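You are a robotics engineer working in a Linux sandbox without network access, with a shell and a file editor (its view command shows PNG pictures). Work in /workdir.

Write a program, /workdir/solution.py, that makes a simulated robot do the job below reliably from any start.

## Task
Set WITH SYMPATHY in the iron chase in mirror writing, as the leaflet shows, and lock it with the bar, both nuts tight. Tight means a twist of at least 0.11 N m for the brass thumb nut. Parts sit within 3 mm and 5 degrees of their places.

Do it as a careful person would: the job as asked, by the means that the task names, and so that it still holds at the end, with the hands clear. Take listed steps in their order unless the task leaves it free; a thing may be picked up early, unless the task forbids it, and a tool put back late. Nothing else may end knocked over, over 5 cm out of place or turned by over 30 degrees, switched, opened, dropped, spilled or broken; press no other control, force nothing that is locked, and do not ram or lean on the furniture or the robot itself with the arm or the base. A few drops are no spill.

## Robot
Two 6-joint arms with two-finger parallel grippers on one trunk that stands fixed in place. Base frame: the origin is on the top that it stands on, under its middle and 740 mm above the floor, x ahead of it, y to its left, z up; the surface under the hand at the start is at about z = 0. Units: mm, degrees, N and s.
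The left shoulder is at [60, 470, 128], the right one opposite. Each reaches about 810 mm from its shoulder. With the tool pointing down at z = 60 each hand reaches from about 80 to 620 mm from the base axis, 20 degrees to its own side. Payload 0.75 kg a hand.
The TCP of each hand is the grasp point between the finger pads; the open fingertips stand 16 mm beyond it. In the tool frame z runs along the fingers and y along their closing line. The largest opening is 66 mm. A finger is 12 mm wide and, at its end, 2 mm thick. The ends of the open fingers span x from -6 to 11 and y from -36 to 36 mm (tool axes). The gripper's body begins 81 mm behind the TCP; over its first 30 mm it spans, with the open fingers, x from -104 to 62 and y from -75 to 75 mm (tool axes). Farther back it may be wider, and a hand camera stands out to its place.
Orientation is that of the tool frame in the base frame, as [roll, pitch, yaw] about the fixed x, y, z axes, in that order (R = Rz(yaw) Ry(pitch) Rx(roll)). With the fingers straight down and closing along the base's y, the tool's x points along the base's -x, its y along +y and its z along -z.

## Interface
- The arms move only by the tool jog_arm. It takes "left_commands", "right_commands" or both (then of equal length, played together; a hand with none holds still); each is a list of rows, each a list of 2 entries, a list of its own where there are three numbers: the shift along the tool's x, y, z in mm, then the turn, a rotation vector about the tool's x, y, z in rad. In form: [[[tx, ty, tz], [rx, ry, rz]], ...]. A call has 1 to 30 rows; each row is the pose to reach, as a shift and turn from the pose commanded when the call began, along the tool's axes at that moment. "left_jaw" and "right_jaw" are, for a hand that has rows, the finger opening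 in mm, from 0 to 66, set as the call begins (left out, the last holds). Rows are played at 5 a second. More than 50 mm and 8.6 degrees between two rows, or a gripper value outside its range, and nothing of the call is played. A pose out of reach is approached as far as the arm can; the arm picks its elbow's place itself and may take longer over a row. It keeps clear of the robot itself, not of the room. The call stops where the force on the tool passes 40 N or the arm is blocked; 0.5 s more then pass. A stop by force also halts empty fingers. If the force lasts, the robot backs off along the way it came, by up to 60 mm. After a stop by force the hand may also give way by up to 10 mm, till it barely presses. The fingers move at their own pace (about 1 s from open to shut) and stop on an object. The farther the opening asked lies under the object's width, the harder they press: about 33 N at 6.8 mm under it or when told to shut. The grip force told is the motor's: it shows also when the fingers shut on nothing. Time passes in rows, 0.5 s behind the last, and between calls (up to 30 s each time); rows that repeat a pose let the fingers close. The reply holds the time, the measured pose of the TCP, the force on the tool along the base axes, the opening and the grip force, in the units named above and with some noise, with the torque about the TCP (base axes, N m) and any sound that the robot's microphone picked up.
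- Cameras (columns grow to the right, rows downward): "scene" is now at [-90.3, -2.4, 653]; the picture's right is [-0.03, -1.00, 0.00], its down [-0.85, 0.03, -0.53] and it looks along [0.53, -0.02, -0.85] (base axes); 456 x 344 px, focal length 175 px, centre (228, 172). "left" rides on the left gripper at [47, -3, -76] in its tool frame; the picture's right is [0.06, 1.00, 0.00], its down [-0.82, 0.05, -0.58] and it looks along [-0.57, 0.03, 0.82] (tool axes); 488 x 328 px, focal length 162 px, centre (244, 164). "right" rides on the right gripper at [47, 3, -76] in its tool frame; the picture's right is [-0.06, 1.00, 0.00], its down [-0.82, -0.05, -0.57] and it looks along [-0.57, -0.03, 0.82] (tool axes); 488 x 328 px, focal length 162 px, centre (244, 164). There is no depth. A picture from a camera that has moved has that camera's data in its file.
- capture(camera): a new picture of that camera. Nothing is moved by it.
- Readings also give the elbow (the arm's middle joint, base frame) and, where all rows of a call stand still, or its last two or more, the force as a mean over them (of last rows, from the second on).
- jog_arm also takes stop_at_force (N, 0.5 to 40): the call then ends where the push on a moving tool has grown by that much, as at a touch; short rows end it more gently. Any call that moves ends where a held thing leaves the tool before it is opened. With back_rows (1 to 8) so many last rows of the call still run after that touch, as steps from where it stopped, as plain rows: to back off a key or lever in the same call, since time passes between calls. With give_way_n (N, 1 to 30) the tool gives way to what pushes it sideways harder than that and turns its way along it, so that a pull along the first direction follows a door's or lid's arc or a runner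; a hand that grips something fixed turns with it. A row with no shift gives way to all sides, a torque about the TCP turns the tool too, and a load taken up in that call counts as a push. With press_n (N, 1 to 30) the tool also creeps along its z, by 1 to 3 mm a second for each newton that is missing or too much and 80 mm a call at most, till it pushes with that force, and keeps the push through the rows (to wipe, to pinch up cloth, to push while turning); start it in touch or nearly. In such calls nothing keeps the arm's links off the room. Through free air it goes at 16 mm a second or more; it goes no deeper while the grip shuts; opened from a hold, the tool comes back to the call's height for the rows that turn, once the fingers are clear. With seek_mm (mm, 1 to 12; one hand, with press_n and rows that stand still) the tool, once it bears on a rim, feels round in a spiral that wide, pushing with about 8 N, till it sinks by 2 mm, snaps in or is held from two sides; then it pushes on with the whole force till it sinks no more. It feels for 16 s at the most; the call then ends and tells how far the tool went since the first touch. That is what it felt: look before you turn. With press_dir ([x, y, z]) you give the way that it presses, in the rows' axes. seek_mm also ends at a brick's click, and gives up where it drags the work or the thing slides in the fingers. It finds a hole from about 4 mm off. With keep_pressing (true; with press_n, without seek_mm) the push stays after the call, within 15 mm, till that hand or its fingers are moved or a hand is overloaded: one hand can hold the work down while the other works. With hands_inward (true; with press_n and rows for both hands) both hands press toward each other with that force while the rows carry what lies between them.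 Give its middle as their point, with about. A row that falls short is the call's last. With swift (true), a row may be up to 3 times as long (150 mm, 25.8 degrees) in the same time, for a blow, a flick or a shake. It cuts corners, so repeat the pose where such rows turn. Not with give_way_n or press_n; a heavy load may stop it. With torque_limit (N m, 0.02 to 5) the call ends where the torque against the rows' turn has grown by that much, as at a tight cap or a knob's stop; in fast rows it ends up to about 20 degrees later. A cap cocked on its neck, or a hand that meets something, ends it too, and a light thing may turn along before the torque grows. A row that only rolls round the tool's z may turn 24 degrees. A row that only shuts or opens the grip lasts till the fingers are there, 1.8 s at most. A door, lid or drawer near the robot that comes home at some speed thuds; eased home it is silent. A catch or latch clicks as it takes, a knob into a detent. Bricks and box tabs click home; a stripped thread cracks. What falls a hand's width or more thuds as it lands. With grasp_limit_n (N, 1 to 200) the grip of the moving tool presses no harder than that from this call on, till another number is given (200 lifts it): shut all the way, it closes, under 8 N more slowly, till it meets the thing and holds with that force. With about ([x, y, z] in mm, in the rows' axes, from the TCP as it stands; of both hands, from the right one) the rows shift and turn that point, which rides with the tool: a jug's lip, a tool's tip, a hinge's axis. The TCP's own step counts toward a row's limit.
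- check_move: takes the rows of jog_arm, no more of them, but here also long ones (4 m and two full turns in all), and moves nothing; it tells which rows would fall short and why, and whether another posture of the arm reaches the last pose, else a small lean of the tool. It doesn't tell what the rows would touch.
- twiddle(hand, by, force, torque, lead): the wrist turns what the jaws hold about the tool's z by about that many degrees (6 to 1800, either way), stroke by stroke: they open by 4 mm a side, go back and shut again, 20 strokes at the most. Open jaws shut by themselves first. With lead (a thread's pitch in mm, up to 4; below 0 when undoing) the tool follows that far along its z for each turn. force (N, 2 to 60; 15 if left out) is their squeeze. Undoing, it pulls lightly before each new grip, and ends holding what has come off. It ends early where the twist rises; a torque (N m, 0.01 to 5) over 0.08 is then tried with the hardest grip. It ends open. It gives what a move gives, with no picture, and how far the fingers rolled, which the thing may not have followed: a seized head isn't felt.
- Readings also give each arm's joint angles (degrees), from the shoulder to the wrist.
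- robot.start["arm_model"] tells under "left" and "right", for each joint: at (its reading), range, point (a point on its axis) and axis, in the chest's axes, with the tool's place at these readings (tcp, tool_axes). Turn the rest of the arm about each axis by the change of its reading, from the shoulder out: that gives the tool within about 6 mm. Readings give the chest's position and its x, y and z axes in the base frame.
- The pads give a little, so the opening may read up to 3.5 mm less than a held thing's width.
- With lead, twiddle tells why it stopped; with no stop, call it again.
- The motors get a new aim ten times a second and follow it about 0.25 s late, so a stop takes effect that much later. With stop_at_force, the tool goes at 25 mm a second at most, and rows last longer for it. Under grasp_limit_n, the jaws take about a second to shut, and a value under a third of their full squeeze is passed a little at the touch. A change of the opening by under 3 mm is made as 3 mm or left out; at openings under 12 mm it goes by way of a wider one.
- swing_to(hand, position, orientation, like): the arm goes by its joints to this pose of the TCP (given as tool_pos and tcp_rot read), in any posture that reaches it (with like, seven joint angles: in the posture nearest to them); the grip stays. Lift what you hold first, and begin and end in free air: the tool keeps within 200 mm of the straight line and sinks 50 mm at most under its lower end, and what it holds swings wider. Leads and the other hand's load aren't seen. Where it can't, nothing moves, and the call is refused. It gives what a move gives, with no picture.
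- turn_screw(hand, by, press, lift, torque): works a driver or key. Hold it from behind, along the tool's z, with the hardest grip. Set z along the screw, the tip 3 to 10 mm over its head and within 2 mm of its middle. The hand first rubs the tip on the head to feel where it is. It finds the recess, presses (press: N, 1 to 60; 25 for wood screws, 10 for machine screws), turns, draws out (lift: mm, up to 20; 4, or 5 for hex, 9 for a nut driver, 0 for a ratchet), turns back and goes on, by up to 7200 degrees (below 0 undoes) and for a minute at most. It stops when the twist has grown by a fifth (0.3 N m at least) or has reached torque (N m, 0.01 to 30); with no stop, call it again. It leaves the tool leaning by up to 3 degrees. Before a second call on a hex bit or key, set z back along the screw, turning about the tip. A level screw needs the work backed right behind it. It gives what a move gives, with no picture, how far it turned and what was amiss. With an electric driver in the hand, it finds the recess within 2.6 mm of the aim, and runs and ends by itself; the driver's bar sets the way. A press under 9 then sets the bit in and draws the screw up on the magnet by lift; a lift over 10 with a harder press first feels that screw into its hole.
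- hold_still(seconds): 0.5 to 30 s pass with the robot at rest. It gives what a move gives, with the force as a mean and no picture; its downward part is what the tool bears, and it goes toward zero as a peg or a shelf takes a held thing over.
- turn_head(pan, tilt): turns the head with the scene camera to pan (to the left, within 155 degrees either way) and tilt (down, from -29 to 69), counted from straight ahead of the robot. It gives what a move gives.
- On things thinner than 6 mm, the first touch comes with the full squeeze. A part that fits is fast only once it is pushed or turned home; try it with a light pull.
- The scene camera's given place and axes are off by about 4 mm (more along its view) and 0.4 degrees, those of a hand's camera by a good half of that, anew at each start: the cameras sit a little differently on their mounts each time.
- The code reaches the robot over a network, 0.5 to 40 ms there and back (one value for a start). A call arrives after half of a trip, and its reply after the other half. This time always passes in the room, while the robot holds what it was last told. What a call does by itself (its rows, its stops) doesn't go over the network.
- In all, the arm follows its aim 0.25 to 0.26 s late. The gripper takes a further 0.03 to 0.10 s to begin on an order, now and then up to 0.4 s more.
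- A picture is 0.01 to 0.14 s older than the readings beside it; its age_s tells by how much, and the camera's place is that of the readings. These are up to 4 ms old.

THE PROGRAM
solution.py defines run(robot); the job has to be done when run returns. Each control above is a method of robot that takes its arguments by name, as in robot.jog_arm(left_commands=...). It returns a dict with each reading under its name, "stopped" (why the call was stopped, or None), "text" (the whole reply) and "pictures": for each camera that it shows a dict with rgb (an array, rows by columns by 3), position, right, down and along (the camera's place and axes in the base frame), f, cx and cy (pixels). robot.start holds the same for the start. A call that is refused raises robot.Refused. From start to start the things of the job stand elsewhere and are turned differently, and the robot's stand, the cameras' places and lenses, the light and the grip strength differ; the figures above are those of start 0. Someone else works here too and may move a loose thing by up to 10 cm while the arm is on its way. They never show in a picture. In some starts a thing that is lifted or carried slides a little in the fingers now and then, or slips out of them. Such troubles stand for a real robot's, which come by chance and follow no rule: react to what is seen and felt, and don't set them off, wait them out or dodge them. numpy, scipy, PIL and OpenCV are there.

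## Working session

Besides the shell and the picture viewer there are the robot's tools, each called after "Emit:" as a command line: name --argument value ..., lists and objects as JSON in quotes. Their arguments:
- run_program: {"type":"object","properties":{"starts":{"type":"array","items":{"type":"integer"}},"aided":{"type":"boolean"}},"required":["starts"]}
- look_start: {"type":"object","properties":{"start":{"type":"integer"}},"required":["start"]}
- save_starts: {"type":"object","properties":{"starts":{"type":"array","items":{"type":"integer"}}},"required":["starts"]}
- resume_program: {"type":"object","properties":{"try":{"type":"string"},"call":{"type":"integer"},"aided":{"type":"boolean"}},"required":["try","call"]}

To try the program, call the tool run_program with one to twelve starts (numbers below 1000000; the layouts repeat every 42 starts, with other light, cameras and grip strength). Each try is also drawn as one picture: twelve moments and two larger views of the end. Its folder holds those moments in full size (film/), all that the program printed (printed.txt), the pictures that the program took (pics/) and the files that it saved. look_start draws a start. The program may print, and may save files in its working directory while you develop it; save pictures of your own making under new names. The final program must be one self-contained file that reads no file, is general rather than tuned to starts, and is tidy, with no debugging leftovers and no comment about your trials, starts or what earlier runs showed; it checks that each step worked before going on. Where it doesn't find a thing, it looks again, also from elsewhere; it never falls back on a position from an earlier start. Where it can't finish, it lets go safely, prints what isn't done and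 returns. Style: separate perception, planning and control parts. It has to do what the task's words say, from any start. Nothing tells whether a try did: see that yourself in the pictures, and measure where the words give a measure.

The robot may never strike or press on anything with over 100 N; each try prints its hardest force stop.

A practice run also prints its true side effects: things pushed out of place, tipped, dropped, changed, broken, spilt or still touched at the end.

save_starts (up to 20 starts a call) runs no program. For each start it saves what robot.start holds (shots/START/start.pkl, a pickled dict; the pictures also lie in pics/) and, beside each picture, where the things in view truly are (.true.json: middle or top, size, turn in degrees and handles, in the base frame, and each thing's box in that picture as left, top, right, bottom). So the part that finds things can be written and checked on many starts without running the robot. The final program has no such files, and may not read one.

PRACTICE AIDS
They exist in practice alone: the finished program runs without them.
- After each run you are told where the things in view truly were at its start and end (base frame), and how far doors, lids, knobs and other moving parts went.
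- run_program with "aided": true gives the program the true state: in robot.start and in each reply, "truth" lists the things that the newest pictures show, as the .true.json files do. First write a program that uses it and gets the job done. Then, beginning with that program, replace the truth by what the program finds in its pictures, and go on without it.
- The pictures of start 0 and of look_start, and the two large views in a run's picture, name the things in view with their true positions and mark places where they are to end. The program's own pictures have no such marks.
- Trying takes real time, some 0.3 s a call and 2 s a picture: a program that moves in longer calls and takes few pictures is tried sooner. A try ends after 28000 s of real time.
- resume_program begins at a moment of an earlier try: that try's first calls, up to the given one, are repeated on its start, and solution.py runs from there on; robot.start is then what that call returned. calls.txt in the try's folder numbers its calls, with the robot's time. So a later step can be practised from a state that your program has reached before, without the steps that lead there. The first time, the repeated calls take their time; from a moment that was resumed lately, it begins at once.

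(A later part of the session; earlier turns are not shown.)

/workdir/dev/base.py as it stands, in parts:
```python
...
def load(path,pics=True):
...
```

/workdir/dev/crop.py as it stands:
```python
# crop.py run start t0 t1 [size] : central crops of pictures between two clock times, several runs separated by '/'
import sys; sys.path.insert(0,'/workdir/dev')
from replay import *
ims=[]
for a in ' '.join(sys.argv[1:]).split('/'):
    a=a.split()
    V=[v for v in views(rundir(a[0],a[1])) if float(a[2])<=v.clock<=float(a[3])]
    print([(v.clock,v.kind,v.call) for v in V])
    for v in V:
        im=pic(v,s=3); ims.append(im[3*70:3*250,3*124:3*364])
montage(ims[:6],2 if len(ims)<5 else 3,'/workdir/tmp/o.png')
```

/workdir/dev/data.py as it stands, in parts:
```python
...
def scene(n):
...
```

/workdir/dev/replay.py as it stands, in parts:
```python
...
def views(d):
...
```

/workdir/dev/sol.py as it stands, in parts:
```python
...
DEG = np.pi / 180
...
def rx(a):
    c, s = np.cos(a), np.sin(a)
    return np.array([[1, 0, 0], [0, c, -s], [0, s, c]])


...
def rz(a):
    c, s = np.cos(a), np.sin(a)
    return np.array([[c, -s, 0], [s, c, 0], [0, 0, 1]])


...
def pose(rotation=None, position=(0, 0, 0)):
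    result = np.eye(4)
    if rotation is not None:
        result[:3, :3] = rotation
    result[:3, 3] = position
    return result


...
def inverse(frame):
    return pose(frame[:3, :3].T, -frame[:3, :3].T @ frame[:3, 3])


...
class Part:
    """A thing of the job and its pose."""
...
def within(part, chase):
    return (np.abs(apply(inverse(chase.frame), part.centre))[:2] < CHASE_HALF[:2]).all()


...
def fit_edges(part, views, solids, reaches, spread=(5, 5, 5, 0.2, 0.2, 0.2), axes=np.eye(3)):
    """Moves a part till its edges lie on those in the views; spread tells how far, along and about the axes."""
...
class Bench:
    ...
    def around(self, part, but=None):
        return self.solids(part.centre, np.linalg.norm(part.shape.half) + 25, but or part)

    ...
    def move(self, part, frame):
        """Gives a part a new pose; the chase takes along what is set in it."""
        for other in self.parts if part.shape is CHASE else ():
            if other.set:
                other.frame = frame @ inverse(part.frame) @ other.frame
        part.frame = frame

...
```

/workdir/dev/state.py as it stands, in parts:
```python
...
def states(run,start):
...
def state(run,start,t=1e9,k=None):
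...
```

```bash
cd /workdir; ls runs/031_start125/film | tail -4; cat > dev/end.py <<'E'
# end.py run start... : the last large views of tries side by side
import sys,glob,cv2,numpy as np
ims=[]
for s in sys.argv[2:]:
    im=cv2.imread(f'/workdir/runs/{int(sys.argv[1]):03d}_start{s}/film.png'); ims.append(im); print(im.shape)
E
python3 dev/end.py 31 125; grep -E "^HOME|INJECT|^search" runs/031_start125/dev.txt | cut -c1-70; grep -A19 "^bench" runs/031_start125/dev.txt | head -22 | cut -c1-70
```

```text
08_1098s.png
09_1499s.png
10_1845s.png
11_2193s.png
(1000, 1280, 3)
HOME 0 butterfly [-0.69  1.23 -0.    0.   -0.   -0.36] t 135.5 cpu 20
HOME 1 W [-0.34  0.1  -0.    0.   -0.    0.2 ] t 163.0 cpu 21
search I [  22.86 -128.76   22.5 ]
HOME 2 I [-0.54  2.22 -0.    0.   -0.    0.96] t 196.5 cpu 22
HOME 3 T [-1.08  1.2  -0.    0.    0.    0.1 ] t 221.9 cpu 23
INJECT 4 H [ 3.92  4.01 48.23  0.    0.    1.27] t 237.1
search H [ 0.26 36.6  96.02]
HOME 4 H [-1.18  0.29 -0.    0.    0.    0.84] t 321.8 cpu 27
INJECT 5 butterfly [ 4.04 -3.1  43.33  0.    0.    1.85] t 354.4
search butterfly [-0.43 49.4  87.7 ]
HOME 5 butterfly [-1.51  0.52 -0.    0.   -0.   -0.03] t 472.6 cpu 34
INJECT 6 strip [ 31.73  47.67  46.84   0.     0.   -12.01] t 486.5
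search strip [ 4.37 51.32 86.96]
HOME 6 strip [-0.33 -0.05 -0.   -0.   -0.   -0.24] t 577.9 cpu 39
HOME 7 S [-0.62  1.05  0.   -0.    0.   -0.42] t 737.3 cpu 46
INJECT 8 Y [-1.02 -2.61 43.58  0.    0.    3.52] t 757.8
search Y [-48.28 -64.65  90.19]
HOME 8 Y [-0.45  1.4  -0.   -0.   -0.   -0.18] t 826.8 cpu 49
HOME 9 M [-0.7  0.8 -0.   0.  -0.  -0.5] t 852.8 cpu 50
INJECT 10 P [ 3.24  4.21 46.49  0.    0.   -0.69] t 970.0
search P [-44.52 -13.21  91.08]
HOME 10 P [-0.8   0.07  0.    0.    0.    0.51] t 1082.6 cpu 62
HOME 11 A [-0.07  0.17  0.    0.    0.   -0.08] t 1163.5 cpu 68
INJECT 12 T [-13.21 -33.92  46.38   0.     0.    21.67] t 1180.5
search T [-58.21  -8.69  91.8 ]
HOME 12 T [-0.19  0.68  0.   -0.   -0.    0.42] t 1318.9 cpu 76
bench 
    chase(-42.3,0.2,20.3) y-0 t0 m0.87 g404 v7F 
    bar(71.7,-0.1,18.5) y0 t0 m0.75 g155 v7F 
    nut(93.9,205.2,21.5) y10 t0 m0.76 g105 v7F 
    nut(-35.0,-207.9,21.5) y-1 t0 m0.90 g135 v7F 
    strip(106.8,-230.7,17.4) y172 t0 m0.91 g244 v7F 
    strip(105.6,316.4,17.4) y38 t0 m0.78 g191 v7F 
    T(-35.0,-378.9,22.5) y130 t0 m0.85 g206 v7F 
    Y(-70.8,-158.7,22.5) y-147 t0 m0.85 g185 v7F 
    T(-126.6,167.1,22.5) y-127 t0 m0.74 g163 v7F 
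    H(-90.0,-232.7,22.5) y152 t0 m0.80 g238 v7F 
    H(-50.9,198.1,22.5) y140 t0 m0.70 g139 v7F 
    M(-39.9,274.0,22.5) y162 t0 m0.72 g200 v7F 
    W(-94.9,289.1,22.5) y-91 t0 m0.75 g212 v7F 
    butterfly(-154.2,-177.3,18.3) y67 t19 m0.88 g283 v7 
    butterfly(-169.7,333.1,11.5) y112 t0 m0.79 g227 v7F 
    I(22.9,-128.8,22.5) y31 t0 m0.83 g158 v7F 
    S(-165.8,63.8,14.9) y106 t90 m0.76 g141 v8F? 
    Y(55.7,-376.6,22.5) y-109 t0 m0.82 g213 v8F? 
    P(-170.1,-130.2,9.8) y-88 t90 m0.79 g172 v8F? 
--
bench 
```

View /workdir/runs/031_start125/film.png

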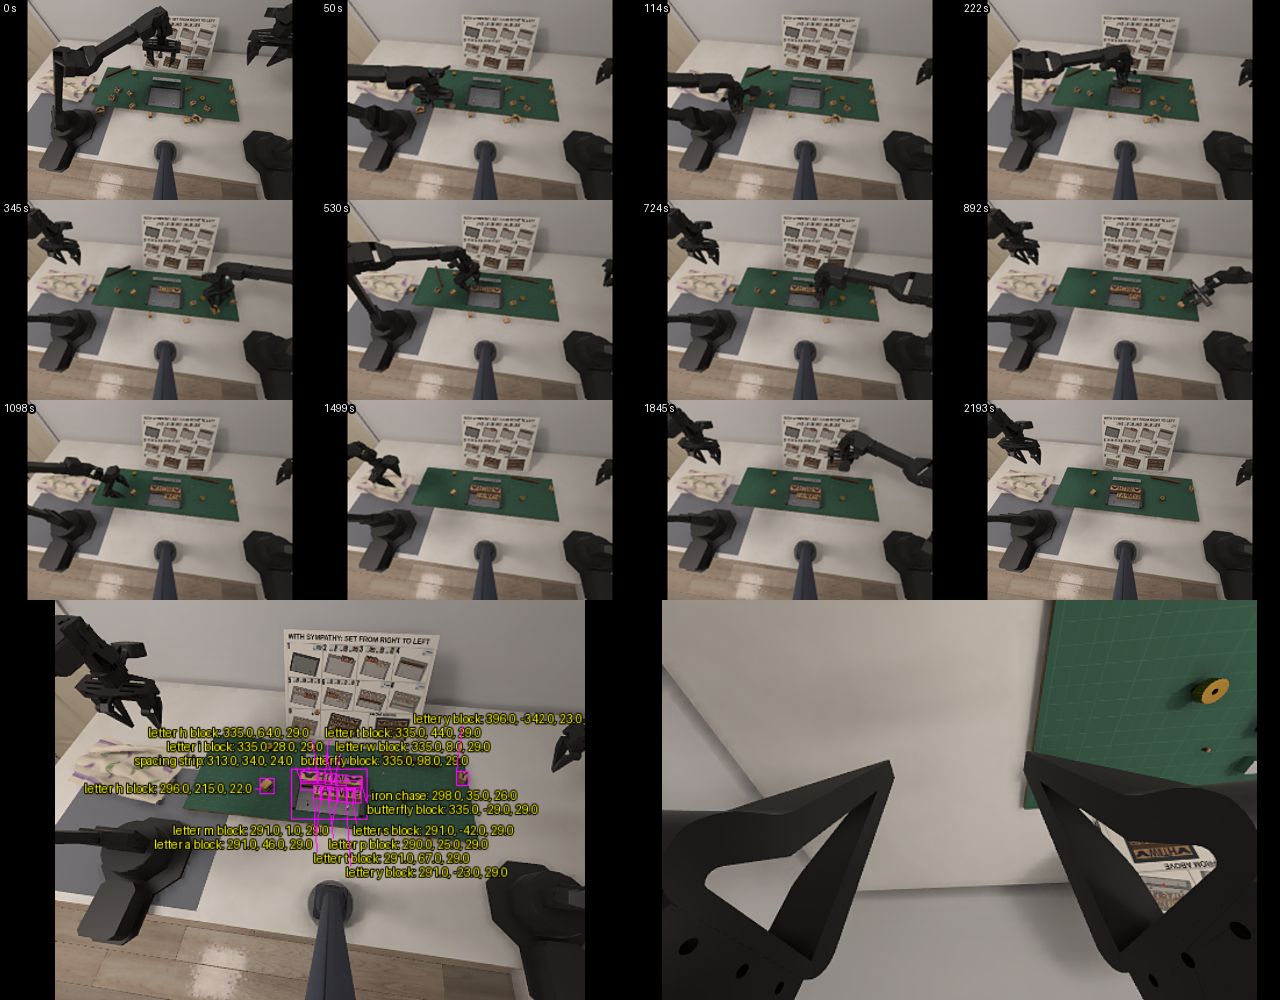

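```bash
cd /workdir; awk '/^HOME 11/{f=1} f' runs/031_start125/dev.txt | grep -v -E "settle|view|^    (at|shut|bring|read|held|chase )" | head -90 | cut -c1-130 | grep -v -E "^    [A-Za-z]+\(.*,28.8\) y-?(89|90|91) " | head -60
```

```text
HOME 11 A [-0.07  0.17  0.    0.    0.   -0.08] t 1163.5 cpu 68
move 12 T(-35.0,-378.9,22.5) y130 t0 m0.85 g206 v7F right cost 1.5 open 44 tilt 10 roll 0 direct
    pick 0.328728190579982 T(-35.1,-378.7,22.5) y130 t0 m0.86 g33 v0?
INJECT 12 T [-13.21 -33.92  46.38   0.     0.    21.67] t 1180.5
trouble injected drop
search T [-58.21  -8.69  91.8 ]
bench 
    chase(-42.1,0.2,20.3) y0 t0 m0.87 g404 v7F 
    bar(71.6,0.1,18.5) y0 t0 m0.74 g144 v5F 
    nut(93.9,205.2,21.5) y10 t0 m0.76 g105 v7F 
    nut(-35.0,-207.9,21.5) y-1 t0 m0.90 g135 v7F 
    strip(106.8,-230.7,17.4) y172 t0 m0.91 g244 v7F 
    T(-4.7,10.3,29.0) y-89 t6 m0.74 g24 v1F 
    M(-49.5,-33.5,28.8) y-88 t0 m0.72 g36 v1F 
    strip(-27.0,-0.7,23.7) y0 t0 m0.66 g20 v1F 
    Y(55.6,-376.6,22.5) y-109 t0 m0.75 g233 v8F 
    Y(-43.6,181.7,21.1) y-120 t180 m0.72 g146 v7? 
   seed None [-129.11  -31.59   23.  ] 0.94 S(-124.7,-30.7,20.0) y125 t90 m0.73 g49 v5F? True
study S(-124.7,-30.7,20.0) y125 t90 m0.73 g49 v5F?
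   -> T(-124.8,-31.3,20.4) y111 t90 m0.72 g125 v8F? Y(-124.8,-30.1,18.1) y88 t179 m0.79 g125 v8?
bench 
    chase(-42.1,0.2,20.3) y0 t0 m0.87 g404 v7F 
    bar(71.9,0.0,18.5) y-0 t0 m0.75 g141 v5F 
    nut(93.9,205.2,21.5) y10 t0 m0.76 g105 v7F 
    nut(-35.0,-207.9,21.5) y-1 t0 m0.90 g135 v7F 
    strip(106.8,-230.7,17.4) y172 t0 m0.91 g244 v7F 
    T(-4.7,10.3,29.0) y-89 t6 m0.74 g24 v1F 
    M(-49.5,-33.5,28.8) y-88 t0 m0.72 g36 v1F 
    strip(-27.0,-0.7,23.7) y0 t0 m0.66 g20 v1F 
    Y(55.6,-376.6,22.5) y-109 t0 m0.75 g233 v8F 
    Y(-43.6,181.7,21.1) y-120 t180 m0.72 g146 v7? 
    Y(-124.8,-30.1,18.1) y88 t179 m0.79 g125 v8?
TROUBLE injected drop
    home 0 butterfly(-4.9,-64.4,28.8) y-90 t0 m0.70 g39 v3F? l0.94 [-0.49 -0.51 -0.  ] [-0.46 -0.49  0.  ]
    home 1 W(-4.9,-27.1,28.8) y-90 t0 m0.68 g55 v3F? l1.18 [-0.5  -0.09 -0.  ] [-0.42 -0.    0.  ]
    home 2 I(-4.9,-6.7,28.8) y-89 t0 m0.56 g22 v3F? l1.26 [-0.53 -0.28 -0.  ] [-0.33  0.23  0.  ]
    home 3 T(-4.9,9.0,28.8) y-90 t0 m0.61 g40 v3F? l1.12 [-0.46  0.17 -0.  ] [-0.34  0.35  0.  ]
    home 4 H(-4.9,29.2,28.8) y-90 t0 m0.65 g61 v3F? l1.15 [-0.43 -0.08 -0.  ] [-0.39 -0.02  0.  ]
    home 5 butterfly(-5.0,63.4,28.8) y-90 t0 m0.81 g94 v3F? l0.92 [-0.69  0.74 -0.  ] [-0.41  0.93  0.  ]
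    home 7 S(-49.0,-77.1,28.8) y-91 t0 m0.63 g42 v2F? l1.28 [-0.66 -0.2  -0.  ] [-0.41  0.2   0.  ]
    home 8 Y(-48.2,-56.4,28.4) y-89 t7 m0.73 g45 v2? l1.13 [-0.54 -0.1  -2.46] [1.07 2.47 1.68]
    home 9 M(-49.1,-33.7,28.8) y-90 t0 m0.72 g69 v3F? l1.25 [-0.61 -0.18 -0.  ] [-0.61 -0.17  0.  ]
    home 10 P(-49.6,-10.5,28.8) y-90 t0 m0.58 g41 v3F? l1.25 [-1.11 -0.38 -0.  ] [-1.07 -0.32  0.  ]
    home 11 A(-48.8,11.4,28.8) y-90 t0 m0.74 g86 v3F? l1.14 [-0.3   0.27 -0.  ] [-0.27  0.32  0.  ]
mend []
study Y(-124.8,-30.1,18.1) y88 t179 m0.79 g125 v8?
   -> Y(-124.9,-30.2,18.2) y88 t179 m0.80 g134 v8? T(-124.9,-31.3,20.4) y135 t90 m0.72 g158 v8F?
move 12 T(-124.9,-31.3,20.4) y135 t90 m0.72 g158 v8F? left cost 4.1 open 37 tilt 10 roll 0 [  0.   275.    20.45]
    pick 0.8027551714013811 T(-125.0,-30.6,20.4) y135 t90 m0.74 g14 v0?
    down t 1263.8 [ 0.  -0.8  0.8 -0.1 -0.   0. ] F [-0.1, -1.1, 1.5] o 22.1 31.0
    rest T(-0.2,275.4,20.5) y-69 t90 m0.79 g16 v1F? [-0.16  0.41  0.    0.    0.    0.26]
move 12 T(-0.2,275.4,20.5) y-69 t90 m0.79 g16 v1F? left cost 5.3 open 44 tilt 40 roll 0 [-23.   300.    23.97]
    pick 0.5165588088850557 T(-0.3,275.1,20.5) y-69 t90 m0.73 g30 v0?
    down t 1287.5 [-0.   0.2  0.4  0.2  0.1  0.3] F [1.5, -0.5, 2.0] o 28.8 30.7
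    rest T(-22.0,302.7,22.5) y61 t0 m0.87 g39 v1F? [ 1.04  2.7   0.   -0.    0.    0.54]
move 12 T(-22.0,302.7,22.5) y61 t0 m0.87 g39 v1F left cost 0.4 open 44 tilt 0 roll 0 direct
    pick 0.4446656123836783 T(-22.1,303.0,22.5) y60 t0 m0.87 g39 v0?
    rest T(-48.7,32.7,28.8) y-90 t0 m0.77 g26 v1F [-1.09 -0.01  0.   -0.   -0.    0.42]
HOME 12 T [-0.19  0.68  0.   -0.   -0.    0.42] t 1318.9 cpu 76
bench 
```

```bash
cd /workdir; awk '/^INJECT 18/{f=1} f' runs/031_start135/dev.txt | grep -E "seed|stances" | head -12 | cut -c1-130; python3 dev/crop.py 31 135 1313 1330; python3 -c "
import cv2
a=cv2.imread('tmp/o.png'); cv2.imwrite('tmp/o.png',cv2.resize(a,None,fx=.6,fy=.6,interpolation=cv2.INTER_AREA))"
```

```text
[(1324.9, 'pick', 1234), (1326.4, 'pick', 1236), (1328.8, 'pick', 1238)]
```

View /workdir/tmp/o.png

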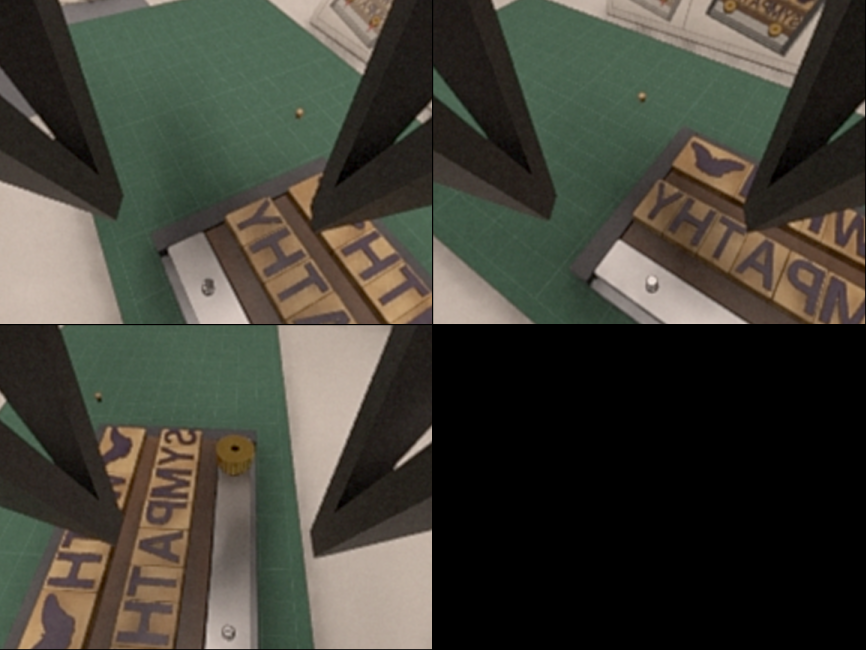

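```bash
cd /workdir; python3 -c "
import cv2,glob,numpy as np
f=sorted(glob.glob('runs/031_start135/film/*'))[-2:]; g=sorted(glob.glob('runs/031_start132/film/*')); print(f,g)
cv2.imwrite('tmp/o.png',np.hstack([cv2.resize(cv2.imread(x),(700,528)) for x in (f[-1],g[0])]))"; tail -5 runs/031_start135/printed.txt | cut -c1-400; python3 - <<'E'
import json,glob,numpy as np
lo=[]
for n in range(42):
    T={}
    for f in glob.glob(f'/workdir/shots/{n}/pics/*.true.json'):
        j=json.load(open(f)); j=j if isinstance(j,list) else j.get('things',j)
        for i,t in enumerate(j): T[(t['name'],tuple(np.round(t.get('centre',t.get('middle')))))]=t
    yc=[k[1][1] for k in T if 'chase' in k[0]][0]
    P=np.array([k[1] for k in T if 'block' in k[0]])-(340,yc,0)
    lo.append((n,len(P),int(P[:,0].min()),int(P[:,0].max()),int(P[:,1].min()),int(P[:,1].max())))
print(lo)
E
```

```text
['runs/031_start135/film/10_1724s.png', 'runs/031_start135/film/11_2071s.png'] ['runs/031_start132/film/00_0s.png', 'runs/031_start132/film/01_49s.png', 'runs/031_start132/film/02_103s.png', 'runs/031_start132/film/03_145s.png', 'runs/031_start132/film/04_227s.png', 'runs/031_start132/film/05_348s.png', 'runs/031_start132/film/06_533s.png', 'runs/031_start132/film/07_692s.png', 'runs/031_start132/film/08_853s.png', 'runs/031_start132/film/09_998s.png', 'runs/031_start132/film/10_1230s.png', 'runs/031_start132/film/11_1487s.png']
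Stopped: the nut could not be set
Not in place: nut
[(0, 14, -182, 124, -401, 422), (1, 14, -189, 107, -354, 419), (2, 14, -186, 162, -430, 422), (3, 14, -192, 111, -393, 384), (4, 14, -189, 135, -319, 396), (5, 14, -174, 90, -392, 382), (6, 14, -183, 114, -398, 427), (7, 14, -183, 131, -429, 420), (8, 14, -197, 126, -289, 394), (9, 14, -169, 157, -393, 390), (10, 14, -157, 55, -373, 434), (11, 14, -168, 130, -386, 425), (12, 14, -172, 110, -378, 432), (13, 14, -182, 127, -431, 390), (14, 14, -182, 174, -398, 416), (15, 14, -190, 94, -378, 414), (16, 14, -183, 124, -426, 389), (17, 14, -175, 59, -365, 391), (18, 14, -178, 128, -392, 361), (19, 14, -192, 101, -413, 375), (20, 14, -179, 108, -382, 420), (21, 14, -184, 124, -389, 386), (22, 14, -184, 96, -310, 424), (23, 14, -195, 126, -382, 421), (24, 14, -172, 96, -417, 427), (25, 14, -194, 114, -388, 391), (26, 14, -189, 94, -388, 427), (27, 14, -192, 119, -427, 413), (28, 14, -193, 94, -361, 414), (29, 14, -193, 101, -313, 391), (30, 14, -175, 69, -391, 422), (31, 14, -185, 163, -367, 377), (32, 14, -185, 138, -401, 415), (33, 14, -193, 117, -336, 412), (34, 14, -171, 83, -358, 378), (35, 14, -173, 125, -385, 426), (36, 14, -176, 130, -368, 425), (37, 14, -183, 120, -282, 398), (38, 14, -169, 126, -396, 429), (39, 14, -173, 101, -394, 419), (40, 14, -174, 127, -389, 425), (41, 14, -170, 56, -379, 428)]
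```

View /workdir/tmp/o.png

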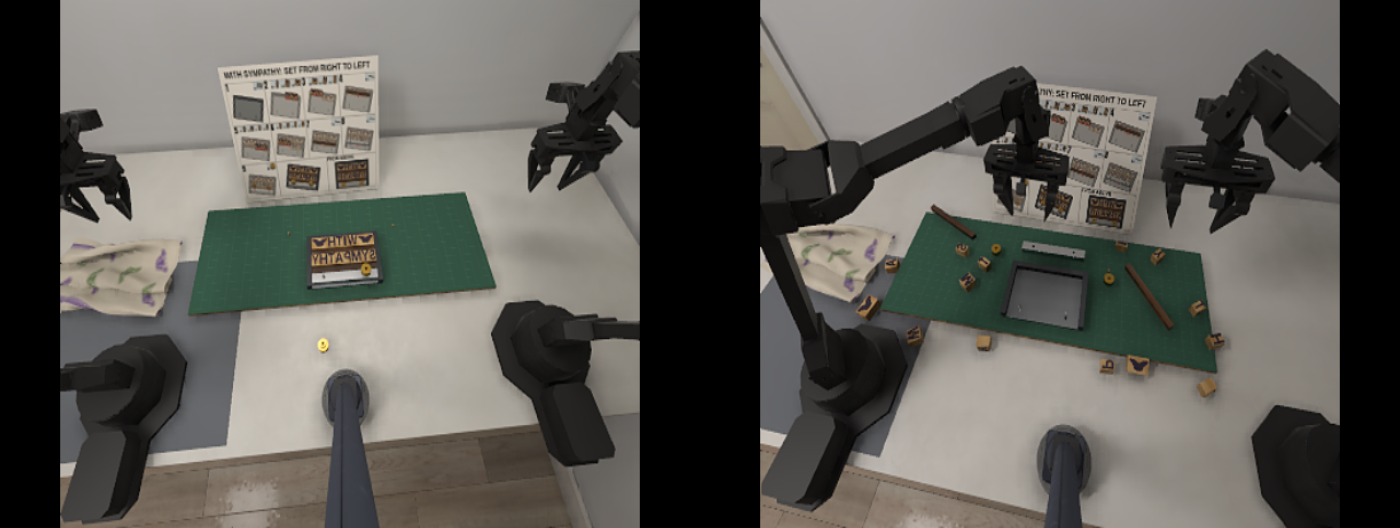

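```bash
cd /workdir; python3 - <<'E'
import cv2,glob,numpy as np,json
ims=[]
for n in (0,1,2,3,7,10,12,14,17,21,26,33):
    f=glob.glob(f'shots/{n}/pics/*scene.png')[0]; im=cv2.imread(f)[20:270]; cv2.putText(im,str(n),(3,14),0,.5,(0,0,255),1); ims.append(im)
cv2.imwrite('tmp/o.png',np.vstack([np.hstack(ims[i:i+3]) for i in range(0,12,3)]))
E
```

```text
(no output)
```

View /workdir/tmp/o.png

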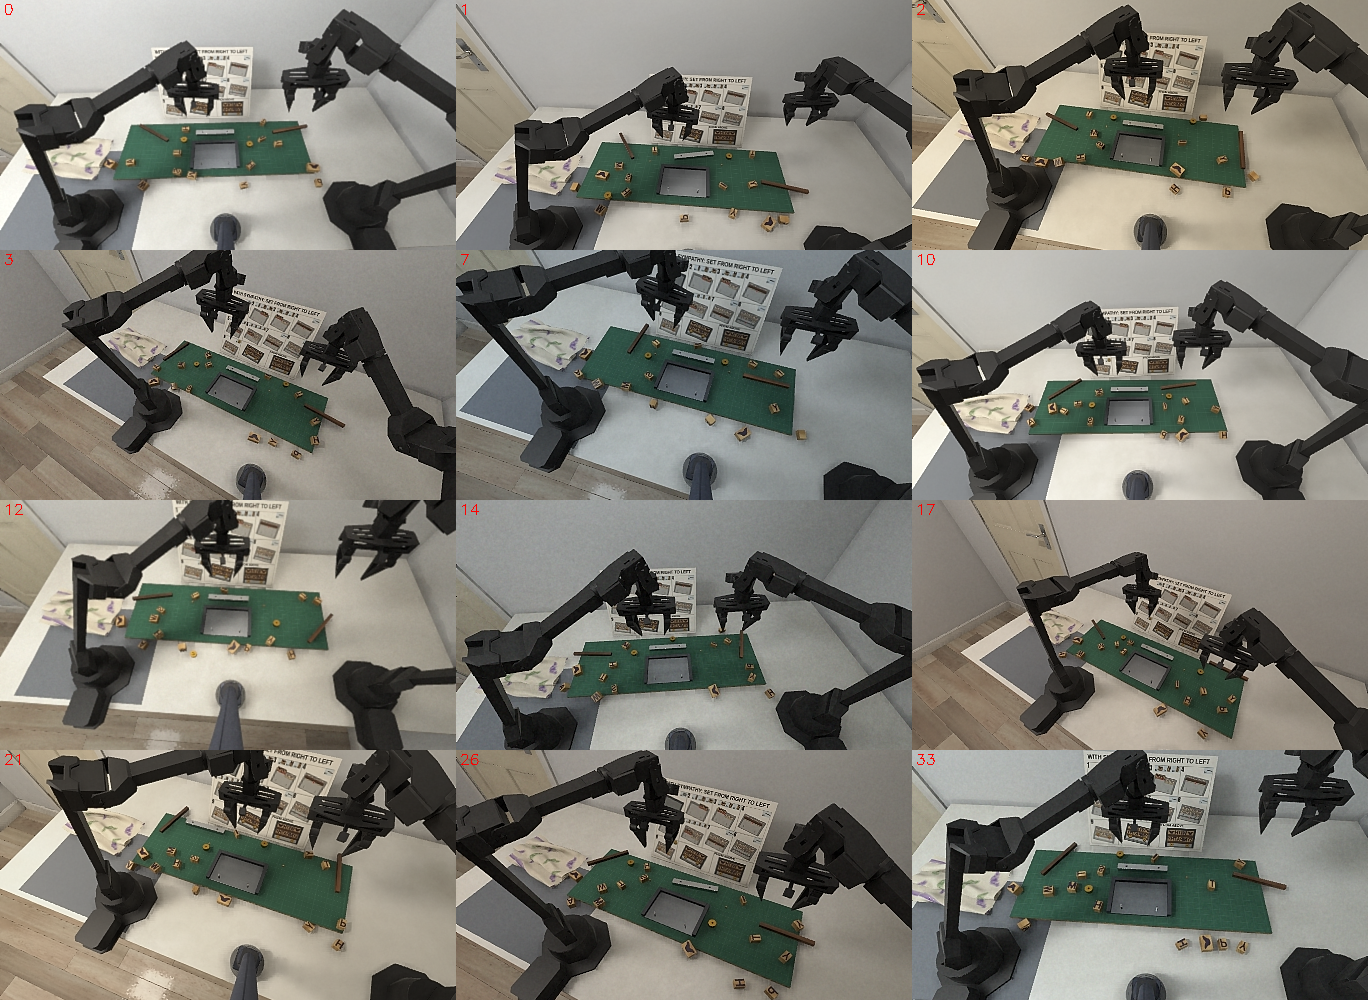

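```bash
cd /workdir; for d in runs/03[01]_start*; do awk -v d=$(basename $d) '/^move/{n=$3; sub(/\(.*/,"",n)} /^    held/{print d,n,$0}' $d/dev.txt; done | python3 -c "
import sys,re,numpy as np
R=[]
for l in sys.stdin:
    m=re.match(r'(\S+) (\S+) +held m(\S+) n(\S+) (\d+) \[(.*)\] (\S+)',l)
    v=np.array(m[6].split(),float); R.append((m[1],m[2],float(m[3]),int(m[5]),v,m[7]))
print(len(R))
for r in R:
    if abs(r[4][0])>2 or abs(r[4][2])>2.5 or (r[1] in('strip','bar') and abs(r[4][4])>1.2): print(r[0][:3],r[0][9:],*r[1:4],r[4].round(1),r[5])
S=np.array([r[4] for r in R if r[1]=='strip']); print(len(S),np.median(S,0),np.percentile(np.abs(S),80,axis=0))
"
```

```text
856
030 113 strip 0.89 0 [ 0.   0.   0.2  0.   1.3 -0. ] 12.9
030 113 S 0.67 1 [ 0.2  0.1 -2.7  0.   2.4  0.1] 28.9
030 113 nut 0.58 12 [-2.2 -0.   2.2 -0.  -0.3 -0. ] 24.5
030 114 S 0.73 15 [ 4.4 -0.1 -4.  -0.1 13.1  0. ] 28.9
030 114 P 0.62 6 [ 2.4 -0.   1.5  0.1 20.2 -0.3] 28.9
030 114 strip 0.91 0 [-0.1  0.  -0.5  0.  -1.5  0.1] 12.7
030 114 bar 0.87 0 [-0.2 -0.   0.  -0.  -3.6 -0.1] 21.3
030 115 S 0.71 3 [ 2.3 -0.1 -2.9 -0.1  9.9  0. ] 29.0
030 116 bar 0.83 0 [-0.6  0.   1.4  0.   1.4 -0. ] 21.3
030 118 S 0.63 3 [ 2.9 -0.  -2.6 -0.  10.9 -0. ] 28.8
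030 118 H 0.73 4 [-0.4  0.   4.   0.  -8.6 -0.3] 28.8
030 119 butterfly 0.42 7 [ -4.5  -0.1  -2.9   0.  -16.8  -0.1] 43.4
030 119 P 0.66 3 [ 1.4 -0.1 -3.3 -0.1 -0.5  0.1] 28.7
030 119 P 0.69 4 [-0.1 -0.   4.  -0.   3.5  0. ] 28.7
030 120 H 0.67 4 [ 0.6  0.   3.5  0.  -7.8 -0.2] 29.0
030 121 strip 0.87 0 [ 0.  -0.1 -0.2 -0.   1.2  0.2] 12.9
030 122 P 0.41 17 [  4.3   0.1   7.    0.1 -14.4   0. ] 28.8
031 125 S 0.57 4 [-1.2 -0.   4.2  0.   0.5 -0.1] 28.8
031 125 P 0.66 7 [ -3.8   0.    1.8   0.  -10.3  -0. ] 28.8
031 126 strip 0.51 10 [-3.9  0.   5.1  0.   1.  -0. ] 12.0
031 126 strip 0.81 10 [-4.7 -0.   4.2 -0.  -0.1  0.1] 12.0
031 127 T 0.77 6 [-1.4 -0.1  5.4 -0.   1.4  0. ] 28.8
031 127 strip 0.79 4 [-0.2  0.1  4.   0.   2.   0.2] 11.8
031 127 M 0.66 4 [-1.1 -0.1  3.2 -0.  -0.2 -0.1] 28.8
031 127 H 0.66 4 [-0.8  0.1  3.6  0.  -0.6  0.1] 28.8
031 128 I 0.58 6 [-1.9 -0.   3.9 -0.   0.7  0. ] 29.1
031 128 P 0.74 13 [ 2.6 -0.1 -3.5 -0.1 -0.3  0.1] 29.1
031 128 T 0.77 0 [ 2.   0.1  0.9  0.  -1.6  0.2] 29.1
031 128 strip 0.73 0 [ 0.   0.1 -0.3  0.   1.7  0.1] 13.0
031 129 strip 0.8 0 [ 0.1 -0.1  0.6 -0.   2.4  0.1] 13.0
031 129 S 0.72 3 [ 3.7 -0.1 -4.  -0.1 12.4  0.1] 28.9
031 129 P 0.8 2 [ 1.5 -0.2 -6.  -0.1 -8.4 -0.4] 28.9
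031 129 Y 0.84 6 [ -2.8   0.    1.7   0.  -10.2  -0.1] 28.9
031 130 W 0.6 7 [-3.   0.1 -3.1 -0.   3.   0.2] 28.9
031 130 W 0.5 16 [ 5.1 -0.   1.4  0.   0.1  0. ] 28.9
031 130 W 0.53 7 [-5.9  0.1  0.7  0.   1.6  0. ] 28.9
031 130 W 0.34 6 [ 1.2  0.   4.4  0.  17.1  0. ] 28.9
031 130 P 0.69 2 [  0.5  -0.2  -4.8  -0.1 -10.1  -0.2] 28.9
031 130 H 0.64 4 [-0.8 -0.   4.1  0.  -9.4 -0.3] 28.9
031 130 nut 0.43 9 [-5.  -0.   0.3 -0.  14.9 -0. ] 24.3
031 131 H 0.78 4 [ 0.9 -0.   4.1  0.  -0.2 -0.2] 28.9
031 131 P 0.75 1 [ 2.2 -0.1 -1.5 -0.  -9.9 -0.2] 28.9
031 132 I 0.75 13 [ 2.1 -0.  -1.4 -0.   0.7 -0. ] 28.8
031 132 M 0.81 16 [ 0.5 -0.1  7.3 -0.  -2.3 -0.2] 23.8
031 132 A 0.74 4 [-0.4 -0.1  3.4 -0.   0.1  0.1] 28.8
031 136 M 0.9 4 [-2.6  0.   4.3  0.  -0.2  0. ] 28.9
031 136 M 0.91 4 [-3.1  0.   5.4 -0.   0.   0.1] 28.9
031 136 M 0.7 9 [-3.5  0.  -0.8  0.  26.5  0. ] 28.9
031 136 M 0.93 4 [-3.7  0.   4.6  0.  -0.7  0. ] 28.9
031 136 M 0.92 4 [-2.7  0.   3.8  0.  -0.5 -0. ] 28.9
031 136 nut 0.82 5 [ -1.5   0.2   3.4   0.1 -11.1   0.1] 24.7
031 137 P 0.7 2 [ 1.  -0.1 -4.7 -0.1 -8.9 -0.2] 29.1
031 137 P 0.64 4 [ 2.   0.   1.9 -0.1  7.4  0.2] 28.9
57 [-0.01  0.01 -0.2   0.    0.32 -0.03] [0.08  0.14  0.624 0.05  0.958 0.17 ]
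```

```bash
cd /workdir; cat > tmp/e7.py <<'E'
import sys; sys.path.insert(0,'/workdir/dev')
from state import *
import re
for d in sorted(glob.glob('/workdir/runs/03[01]_start*'))[int(sys.argv[1])::2]:
    run,start=os.path.basename(d).split('_start')
    if start=='134': continue
    L=open(d+'/dev.txt').read().split('\n'); jobs=[]; rests=[]; chase=None
    for i,l in enumerate(L):
        m=re.match(r'    chase (True|False).*\[(.*)\] (\S+)',l)
        if m: chase=pose(rz(float(m[3])*DEG),(*map(float,m[2].split()),20.3))
        m=re.match(r'    rest strip\((\S+),(\S+),(\S+)\) y(\S+)',l)
        if m: rests.append((float(m[1]),float(m[2])))
        m=re.match(r'    push t (\S+) ',l)
        if m and not L[i-1].startswith('    push'): jobs.append((float(m[1]),chase,rests[-1]))
    V=views(d); S=states(run,start)
    for t,chase,xy in jobs:
        sc,st=state(run,start,t); b=sc.bench; b.move(b.chase,chase)
        strip=[p for p in b.loose if p.shape is sol.STRIP and sol.within(p,b.chase)][0]; s=f'{run}:{start} {t:.0f}'
        for v in [v for v in V if v.clock<t][-2:]:
            f=pose(chase[:3,:3],(xy[0],chase[1,3],23.7)); out=[]
            for sign in (0,1,-1):
                c=[sol.fit_edges(sol.Part(sol.STRIP,f@pose(rx(sign*4.15*DEG),(dx,sign*dy,6.1*abs(sign)))),[v],b.around(strip),(5,3,2,1.5),sol.FLAT) for dy in ((3,7) if sign else (0,)) for dx in (-2,0,2)]
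                c=max(c,key=lambda p:p.gain); out.append(f'{c.gain:4.0f}/{c.match:.2f}/{(inverse(chase)@c.frame)[1,3]:4.1f}')
            s+=' | '+' '.join(out)
        print(s,flush=True)
E
(python3 tmp/e7.py 0 > tmp/a0.txt 2>&1 & python3 tmp/e7.py 1 > tmp/a1.txt 2>&1; wait); cat tmp/a0.txt tmp/a1.txt | sort
```

```text
030:113 259 |   25/0.84/ 1.4   24/0.84/ 1.8   20/0.75/-1.6 |   42/0.87/-0.0   26/0.70/ 1.1   28/0.72/-0.4
030:113 545 |   22/0.79/-1.1   26/0.85/ 4.2   24/0.83/-1.4 |   31/0.85/ 0.5   24/0.77/ 0.8   26/0.78/-5.6
030:114 1023 |   25/0.83/-1.6   24/0.84/ 1.3   24/0.84/-2.0 |   36/0.86/ 0.0   26/0.74/ 0.3   27/0.75/-1.1
030:114 349 |   26/0.85/ 0.8   26/0.86/ 1.1   23/0.77/-3.9 |   44/0.89/-0.3   28/0.71/ 0.8   28/0.72/-0.6
030:114 359 |   42/0.87/ 0.1   23/0.67/ 1.0   24/0.67/-5.1 |   34/0.86/-0.0   13/0.58/ 5.6   16/0.64/-0.6
030:114 369 |   39/0.85/ 0.6   27/0.72/ 5.7   27/0.71/-5.0 |   26/0.79/ 0.1   14/0.62/ 1.3   13/0.62/-5.0
030:115 291 |   23/0.79/ 0.6   27/0.89/ 1.1   26/0.86/-1.4 |   46/0.90/-0.6   30/0.73/ 0.3   32/0.75/-1.1
030:115 654 |   24/0.82/-1.5   21/0.77/ 0.8   20/0.75/-2.0 |   38/0.88/-1.2   21/0.67/ 4.8   24/0.69/-1.3
030:115 664 |   35/0.80/ 0.1   24/0.67/ 4.9   22/0.66/-6.1 |   32/0.84/ 0.1   19/0.68/ 0.5   16/0.63/-6.1
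030:116 337 |   28/0.90/-1.5   25/0.86/ 1.3   24/0.85/-2.0 |   44/0.90/-0.8   26/0.70/ 0.9   26/0.69/-5.3
030:116 776 |   26/0.84/ 0.0   27/0.90/ 0.7   24/0.79/-5.6 |   27/0.79/ 0.0   19/0.67/ 5.4   22/0.73/-5.7
030:117 289 |   26/0.88/-1.4   26/0.84/ 1.2   26/0.87/-1.8 |   45/0.91/-0.1   31/0.75/ 5.3   32/0.77/-0.9
030:117 299 |   31/0.76/ 0.1   26/0.72/ 0.4   27/0.71/-0.9 |   23/0.77/-0.1   13/0.64/ 6.1   12/0.61/-5.3
030:117 308 |   31/0.86/ 0.1   21/0.65/ 5.5   24/0.69/-1.1 |   22/0.74/-0.7   11/0.58/ 6.3   13/0.62/-6.2
030:117 631 |   21/0.78/ 0.8   27/0.90/ 1.1   24/0.82/-3.8 |   31/0.85/ 0.3   23/0.75/ 5.5   24/0.75/-2.5
030:118 310 |   23/0.80/-0.2   24/0.86/ 0.3   21/0.77/-1.9 |   38/0.83/-0.7   26/0.69/ 6.2   25/0.68/-1.0
030:118 333 |   14/0.70/ 1.1    7/0.51/ 0.7    5/0.47/ 0.5 |   18/0.71/ 0.7   12/0.62/ 1.4   11/0.60/-2.6
030:118 630 |   24/0.83/-0.9   22/0.79/ 1.7   27/0.90/-1.4 |   37/0.88/ 0.7   27/0.74/ 1.0   27/0.75/-0.5
030:118 640 |   30/0.76/-0.1   25/0.69/ 4.6   27/0.72/-1.1 |   15/0.81/-0.7    9/0.57/ 3.5   11/0.59/-2.1
030:119 346 |   28/0.89/-1.4   29/0.90/ 1.0   27/0.90/-1.8 |   47/0.91/-0.9   30/0.72/ 5.0   32/0.76/-1.0
030:119 356 |   30/0.78/ 0.3   22/0.65/ 0.5   23/0.67/-6.0 |   23/0.72/-1.3   12/0.57/ 0.7   11/0.56/-1.5
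030:119 725 |   27/0.83/-0.5   27/0.86/-0.5   25/0.78/-0.6 |   34/0.85/-0.1   28/0.76/ 0.3   26/0.75/-6.4
030:119 734 |   38/0.84/-0.1   26/0.70/ 5.8    9/0.50/-6.1 |   25/0.79/ 0.1   14/0.62/ 5.1    7/0.50/-6.3
030:119 743 |   35/0.81/-0.2   24/0.68/ 5.6   27/0.72/-6.3 |   16/0.68/-0.2   11/0.61/ 7.2   12/0.61/-6.5
030:119 779 |   12/0.77/-0.6    9/0.61/-0.0    5/0.46/-2.2 |   15/0.65/ 0.0   12/0.59/ 0.5   11/0.59/-1.7
030:120 1047 |   22/0.81/-1.6   18/0.74/ 1.4   22/0.82/-2.0 |   32/0.86/-1.0   21/0.68/ 1.9   24/0.74/-1.4
030:120 1056 |   29/0.75/-0.2   22/0.66/ 5.3   25/0.70/-6.4 |   19/0.73/-1.1    9/0.59/ 2.9   11/0.61/-2.2
030:120 1065 |   29/0.84/-0.3   18/0.64/ 5.5   22/0.66/-1.4 |   13/0.68/ 0.4   10/0.59/ 2.2    8/0.57/-2.9
030:120 319 |   25/0.84/ 1.1   25/0.85/ 2.1   20/0.73/-2.2 |   45/0.92/-0.0   36/0.81/ 0.8   37/0.82/-0.4
030:121 337 |   25/0.83/-0.4   25/0.85/ 0.2   21/0.76/-1.6 |   47/0.92/-0.9   31/0.75/ 0.1   33/0.77/-1.2
030:121 347 |   37/0.85/-0.0   30/0.74/ 1.0   28/0.72/-5.4 |   27/0.80/-1.2   21/0.71/-0.9   17/0.66/-5.5
030:121 711 |   15/0.67/ 7.5   18/0.73/14.4   22/0.79/ 3.9 |   26/0.78/ 6.8   22/0.71/ 9.5   26/0.78/ 1.0
030:122 326 |   28/0.90/-1.7   23/0.80/ 1.1   21/0.77/-2.1 |   38/0.82/ 0.9   20/0.62/ 1.0   17/0.58/-1.1
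030:122 336 |   30/0.75/ 0.4   19/0.62/ 0.7   -2/0.36/-5.8 |   19/0.72/ 0.2    7/0.51/ 3.4    5/0.47/-6.0
030:122 847 |   27/0.81/-0.1   26/0.83/ 1.3   25/0.77/-0.3 |   31/0.82/ 0.6   22/0.70/ 1.0   22/0.72/-6.2
030:122 856 |   28/0.75/-0.0   22/0.65/ 5.3   20/0.63/-1.2 |   19/0.70/-0.0   13/0.60/ 5.7   13/0.58/-6.2
030:122 865 |   24/0.71/-0.0   21/0.64/ 5.3   21/0.64/-1.2 |   14/0.63/-0.1   13/0.59/ 5.5   13/0.60/-5.7
030:122 874 |   22/0.70/-0.0   15/0.57/ 5.5   16/0.59/-1.4 |   14/0.85/ 0.1   10/0.58/ 1.2    8/0.56/-7.0
030:122 883 |   27/0.75/-0.0   20/0.64/ 5.4   20/0.64/-5.8 |   14/0.80/-0.0   10/0.56/ 5.9   11/0.62/-5.6
030:122 965 |   14/0.68/-0.7    8/0.65/ 6.9    1/0.39/-1.9 |   12/0.76/ 0.1    8/0.57/ 7.1    7/0.54/-2.9
030:123 323 |   29/0.91/-1.5   25/0.81/ 6.7   23/0.82/-1.9 |   35/0.81/ 0.4   20/0.63/ 5.4   20/0.63/-1.3
030:123 767 |   28/0.84/ 0.9   28/0.89/ 1.5   24/0.75/-6.9 |   32/0.83/ 0.4   22/0.68/ 5.7   22/0.70/-6.3
030:124 319 |   24/0.83/-1.4   26/0.86/ 1.3   27/0.88/-1.8 |   45/0.91/-0.6   30/0.74/ 5.5   35/0.79/-5.8
030:124 692 |   27/0.85/ 0.4   25/0.85/ 0.7   27/0.83/-7.3 |   35/0.87/-0.0   26/0.76/ 6.0   27/0.74/-0.9
030:124 701 |   32/0.77/-0.1   30/0.75/ 4.9   14/0.56/-6.7 |   20/0.74/-0.1   14/0.68/ 2.7   15/0.67/-6.3
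030:124 733 |   16/0.86/-0.8    4/0.46/-0.4    7/0.50/-2.1 |   16/0.67/ 0.8   14/0.66/ 2.9   12/0.63/-3.1
031:125 562 |   23/0.80/ 1.5   21/0.78/ 2.1   19/0.75/-2.0 |   40/0.86/-1.1   24/0.68/ 0.5   24/0.68/-1.2
031:125 572 |   23/0.74/ 0.4   17/0.60/ 0.7   16/0.61/-1.1 |   14/0.77/ 0.4    8/0.55/ 6.5    5/0.47/-7.3
031:126 1079 |   30/0.90/-0.2   28/0.89/ 3.5   18/0.70/-4.3 |   18/0.78/ 0.0   23/0.80/ 5.4   14/0.67/-2.3
031:126 1089 |   18/0.74/ 1.3   25/0.81/ 1.6   15/0.66/-5.9 |    6/0.56/ 0.1   10/0.66/ 3.1    6/0.56/-3.0
031:126 427 |   23/0.81/ 1.6   23/0.80/ 1.4   21/0.78/-1.6 |   42/0.87/ 0.2   29/0.73/ 0.4   28/0.72/-5.8
031:126 438 |   40/0.87/ 0.0   26/0.71/ 5.6    9/0.49/-5.7 |   31/0.87/-0.1   17/0.68/ 2.7   15/0.65/-5.8
031:126 447 |   29/0.73/-0.0   22/0.66/ 0.2   24/0.69/-1.2 |   23/0.77/-0.1   13/0.62/ 1.2   12/0.61/-6.3
031:126 456 |   29/0.84/-0.1   21/0.64/ 5.3   22/0.66/-5.8 |   20/0.74/-1.2   11/0.60/ 2.3   11/0.60/-7.1
031:126 466 |   27/0.81/-0.2   20/0.64/ 0.1   19/0.63/-5.7 |   21/0.73/ 0.1   11/0.59/ 2.2   13/0.61/-2.1
031:127 1293 |   27/0.87/ 0.8   28/0.89/ 1.4   27/0.84/-4.7 |   37/0.88/-0.4   27/0.76/ 0.7   27/0.76/-5.5
031:127 1302 |   34/0.81/-0.3   23/0.68/ 0.7   27/0.72/-0.6 |   27/0.86/-0.3   12/0.61/ 2.5   13/0.63/-6.5
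031:127 529 |   19/0.75/ 1.6   10/0.56/ 1.6   12/0.61/-1.6 |   32/0.77/-1.1   19/0.62/ 5.0   23/0.66/-1.3
031:128 1008 |   17/0.70/-0.2   19/0.75/ 2.7   22/0.81/-7.1 |   16/0.74/ 0.4   17/0.78/ 7.2   21/0.81/-7.4
031:128 440 |   28/0.90/-1.0   25/0.84/ 2.0   25/0.85/-1.9 |   38/0.82/ 0.6   26/0.69/ 0.9   24/0.67/-6.2
031:128 450 |   32/0.76/-0.3   17/0.59/ 4.8   -2/0.35/-1.4 |   24/0.70/-0.3   11/0.54/ 4.8   -5/0.29/-1.7
031:128 458 |   25/0.78/-0.2   13/0.55/ 5.1   13/0.55/-1.6 |   21/0.80/-0.1   12/0.57/ 0.5   10/0.54/-6.2
031:129 1030 |   26/0.85/-0.3   22/0.79/ 0.4   21/0.77/-2.0 |   25/0.74/-0.1   16/0.62/ 5.7   16/0.61/-1.6
031:129 338 |   27/0.87/ 1.6   25/0.83/ 1.5   23/0.82/-2.2 |   31/0.75/ 0.3   18/0.60/ 5.5   16/0.58/-1.3
031:129 455 |   24/0.82/-0.1   21/0.77/ 0.8   23/0.79/-1.6 |   30/0.74/-0.2   15/0.56/ 5.3   16/0.59/-6.0
031:129 477 |   14/0.84/ 0.2   -4/0.24/ 7.7   -4/0.28/-1.5 |   11/0.66/-0.2    5/0.46/ 0.7    4/0.44/-6.7
031:130 1877 |   24/0.79/ 0.5   28/0.89/ 0.8   25/0.80/-7.1 |   33/0.85/-0.3   27/0.76/ 5.9   27/0.75/-1.0
031:130 801 |   26/0.88/-1.2   11/0.59/ 1.8   17/0.72/-1.5 |   40/0.84/-0.7   25/0.68/ 5.4   28/0.71/-0.7
031:130 811 |   33/0.79/-0.5   24/0.70/ 4.8   26/0.71/-5.7 |   24/0.75/-0.5   14/0.62/ 0.2   15/0.64/-5.9
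031:130 820 |   33/0.89/-0.7   22/0.66/ 5.4   24/0.69/-5.5 |   26/0.77/-0.7   15/0.63/ 0.5   17/0.68/-1.0
031:131 1004 |   23/0.80/ 0.1   27/0.86/ 0.6   28/0.85/-4.8 |   29/0.82/-0.2   24/0.75/ 6.0   25/0.77/-6.2
031:131 409 |   27/0.87/-0.9   27/0.87/ 1.4   24/0.82/-1.8 |   41/0.87/-0.9   26/0.69/ 1.4   26/0.70/-0.4
031:131 419 |   27/0.71/ 0.5   18/0.61/ 0.7   20/0.64/-1.2 |   18/0.67/ 0.4   11/0.58/ 1.2    8/0.52/-1.6
031:131 428 |   28/0.83/ 0.3   18/0.62/ 0.6   19/0.62/-1.4 |   15/0.78/-0.5    9/0.54/ 1.0    8/0.52/-1.9
031:132 351 |   24/0.84/-0.9   26/0.84/ 1.2   23/0.82/-1.3 |   44/0.88/-0.1   29/0.72/ 5.3   30/0.73/-5.8
031:132 361 |   31/0.82/ 0.1   21/0.64/ 5.4   20/0.62/-5.7 |   20/0.69/-0.1   11/0.57/ 0.3   12/0.57/-1.4
031:135 363 |   24/0.83/ 1.0   24/0.83/ 1.6   21/0.76/-1.3 |   45/0.91/ 0.0   32/0.77/ 0.6   33/0.78/-0.8
031:135 980 |   28/0.88/ 0.8   23/0.79/ 1.8   24/0.83/-0.1 |   32/0.82/ 0.8   24/0.71/ 5.4   24/0.71/-0.5
031:135 990 |   33/0.78/ 0.0   29/0.73/ 0.3   27/0.72/-1.3 |   17/0.81/ 0.1   15/0.63/ 5.3   17/0.67/-6.4
031:135 999 |   28/0.73/-0.0   23/0.68/ 5.3   24/0.69/-1.4 |   18/0.69/-0.0   12/0.59/ 4.7   12/0.60/-5.9
031:136 1059 |   26/0.84/ 1.3   28/0.89/ 1.6   26/0.84/-4.6 |   34/0.87/ 0.7   21/0.69/ 5.7   22/0.69/-5.7
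031:136 372 |   26/0.87/ 0.8   22/0.79/ 1.0   24/0.85/-2.2 |   42/0.88/-0.2   26/0.69/ 5.3   28/0.72/-1.3
031:137 1027 |   29/0.87/ 0.8   27/0.85/ 1.1   27/0.80/-0.4 |   29/0.82/-0.4   23/0.75/ 0.7   23/0.74/-5.8
031:137 336 |   26/0.87/ 1.4   27/0.89/ 1.6   27/0.90/-1.7 |   42/0.89/ 0.3   30/0.75/ 0.5   30/0.75/-1.0
031:137 346 |   31/0.77/ 0.1   24/0.68/ 5.6   23/0.68/-1.2 |   23/0.77/-0.1   15/0.66/ 6.5   13/0.63/-1.6
```

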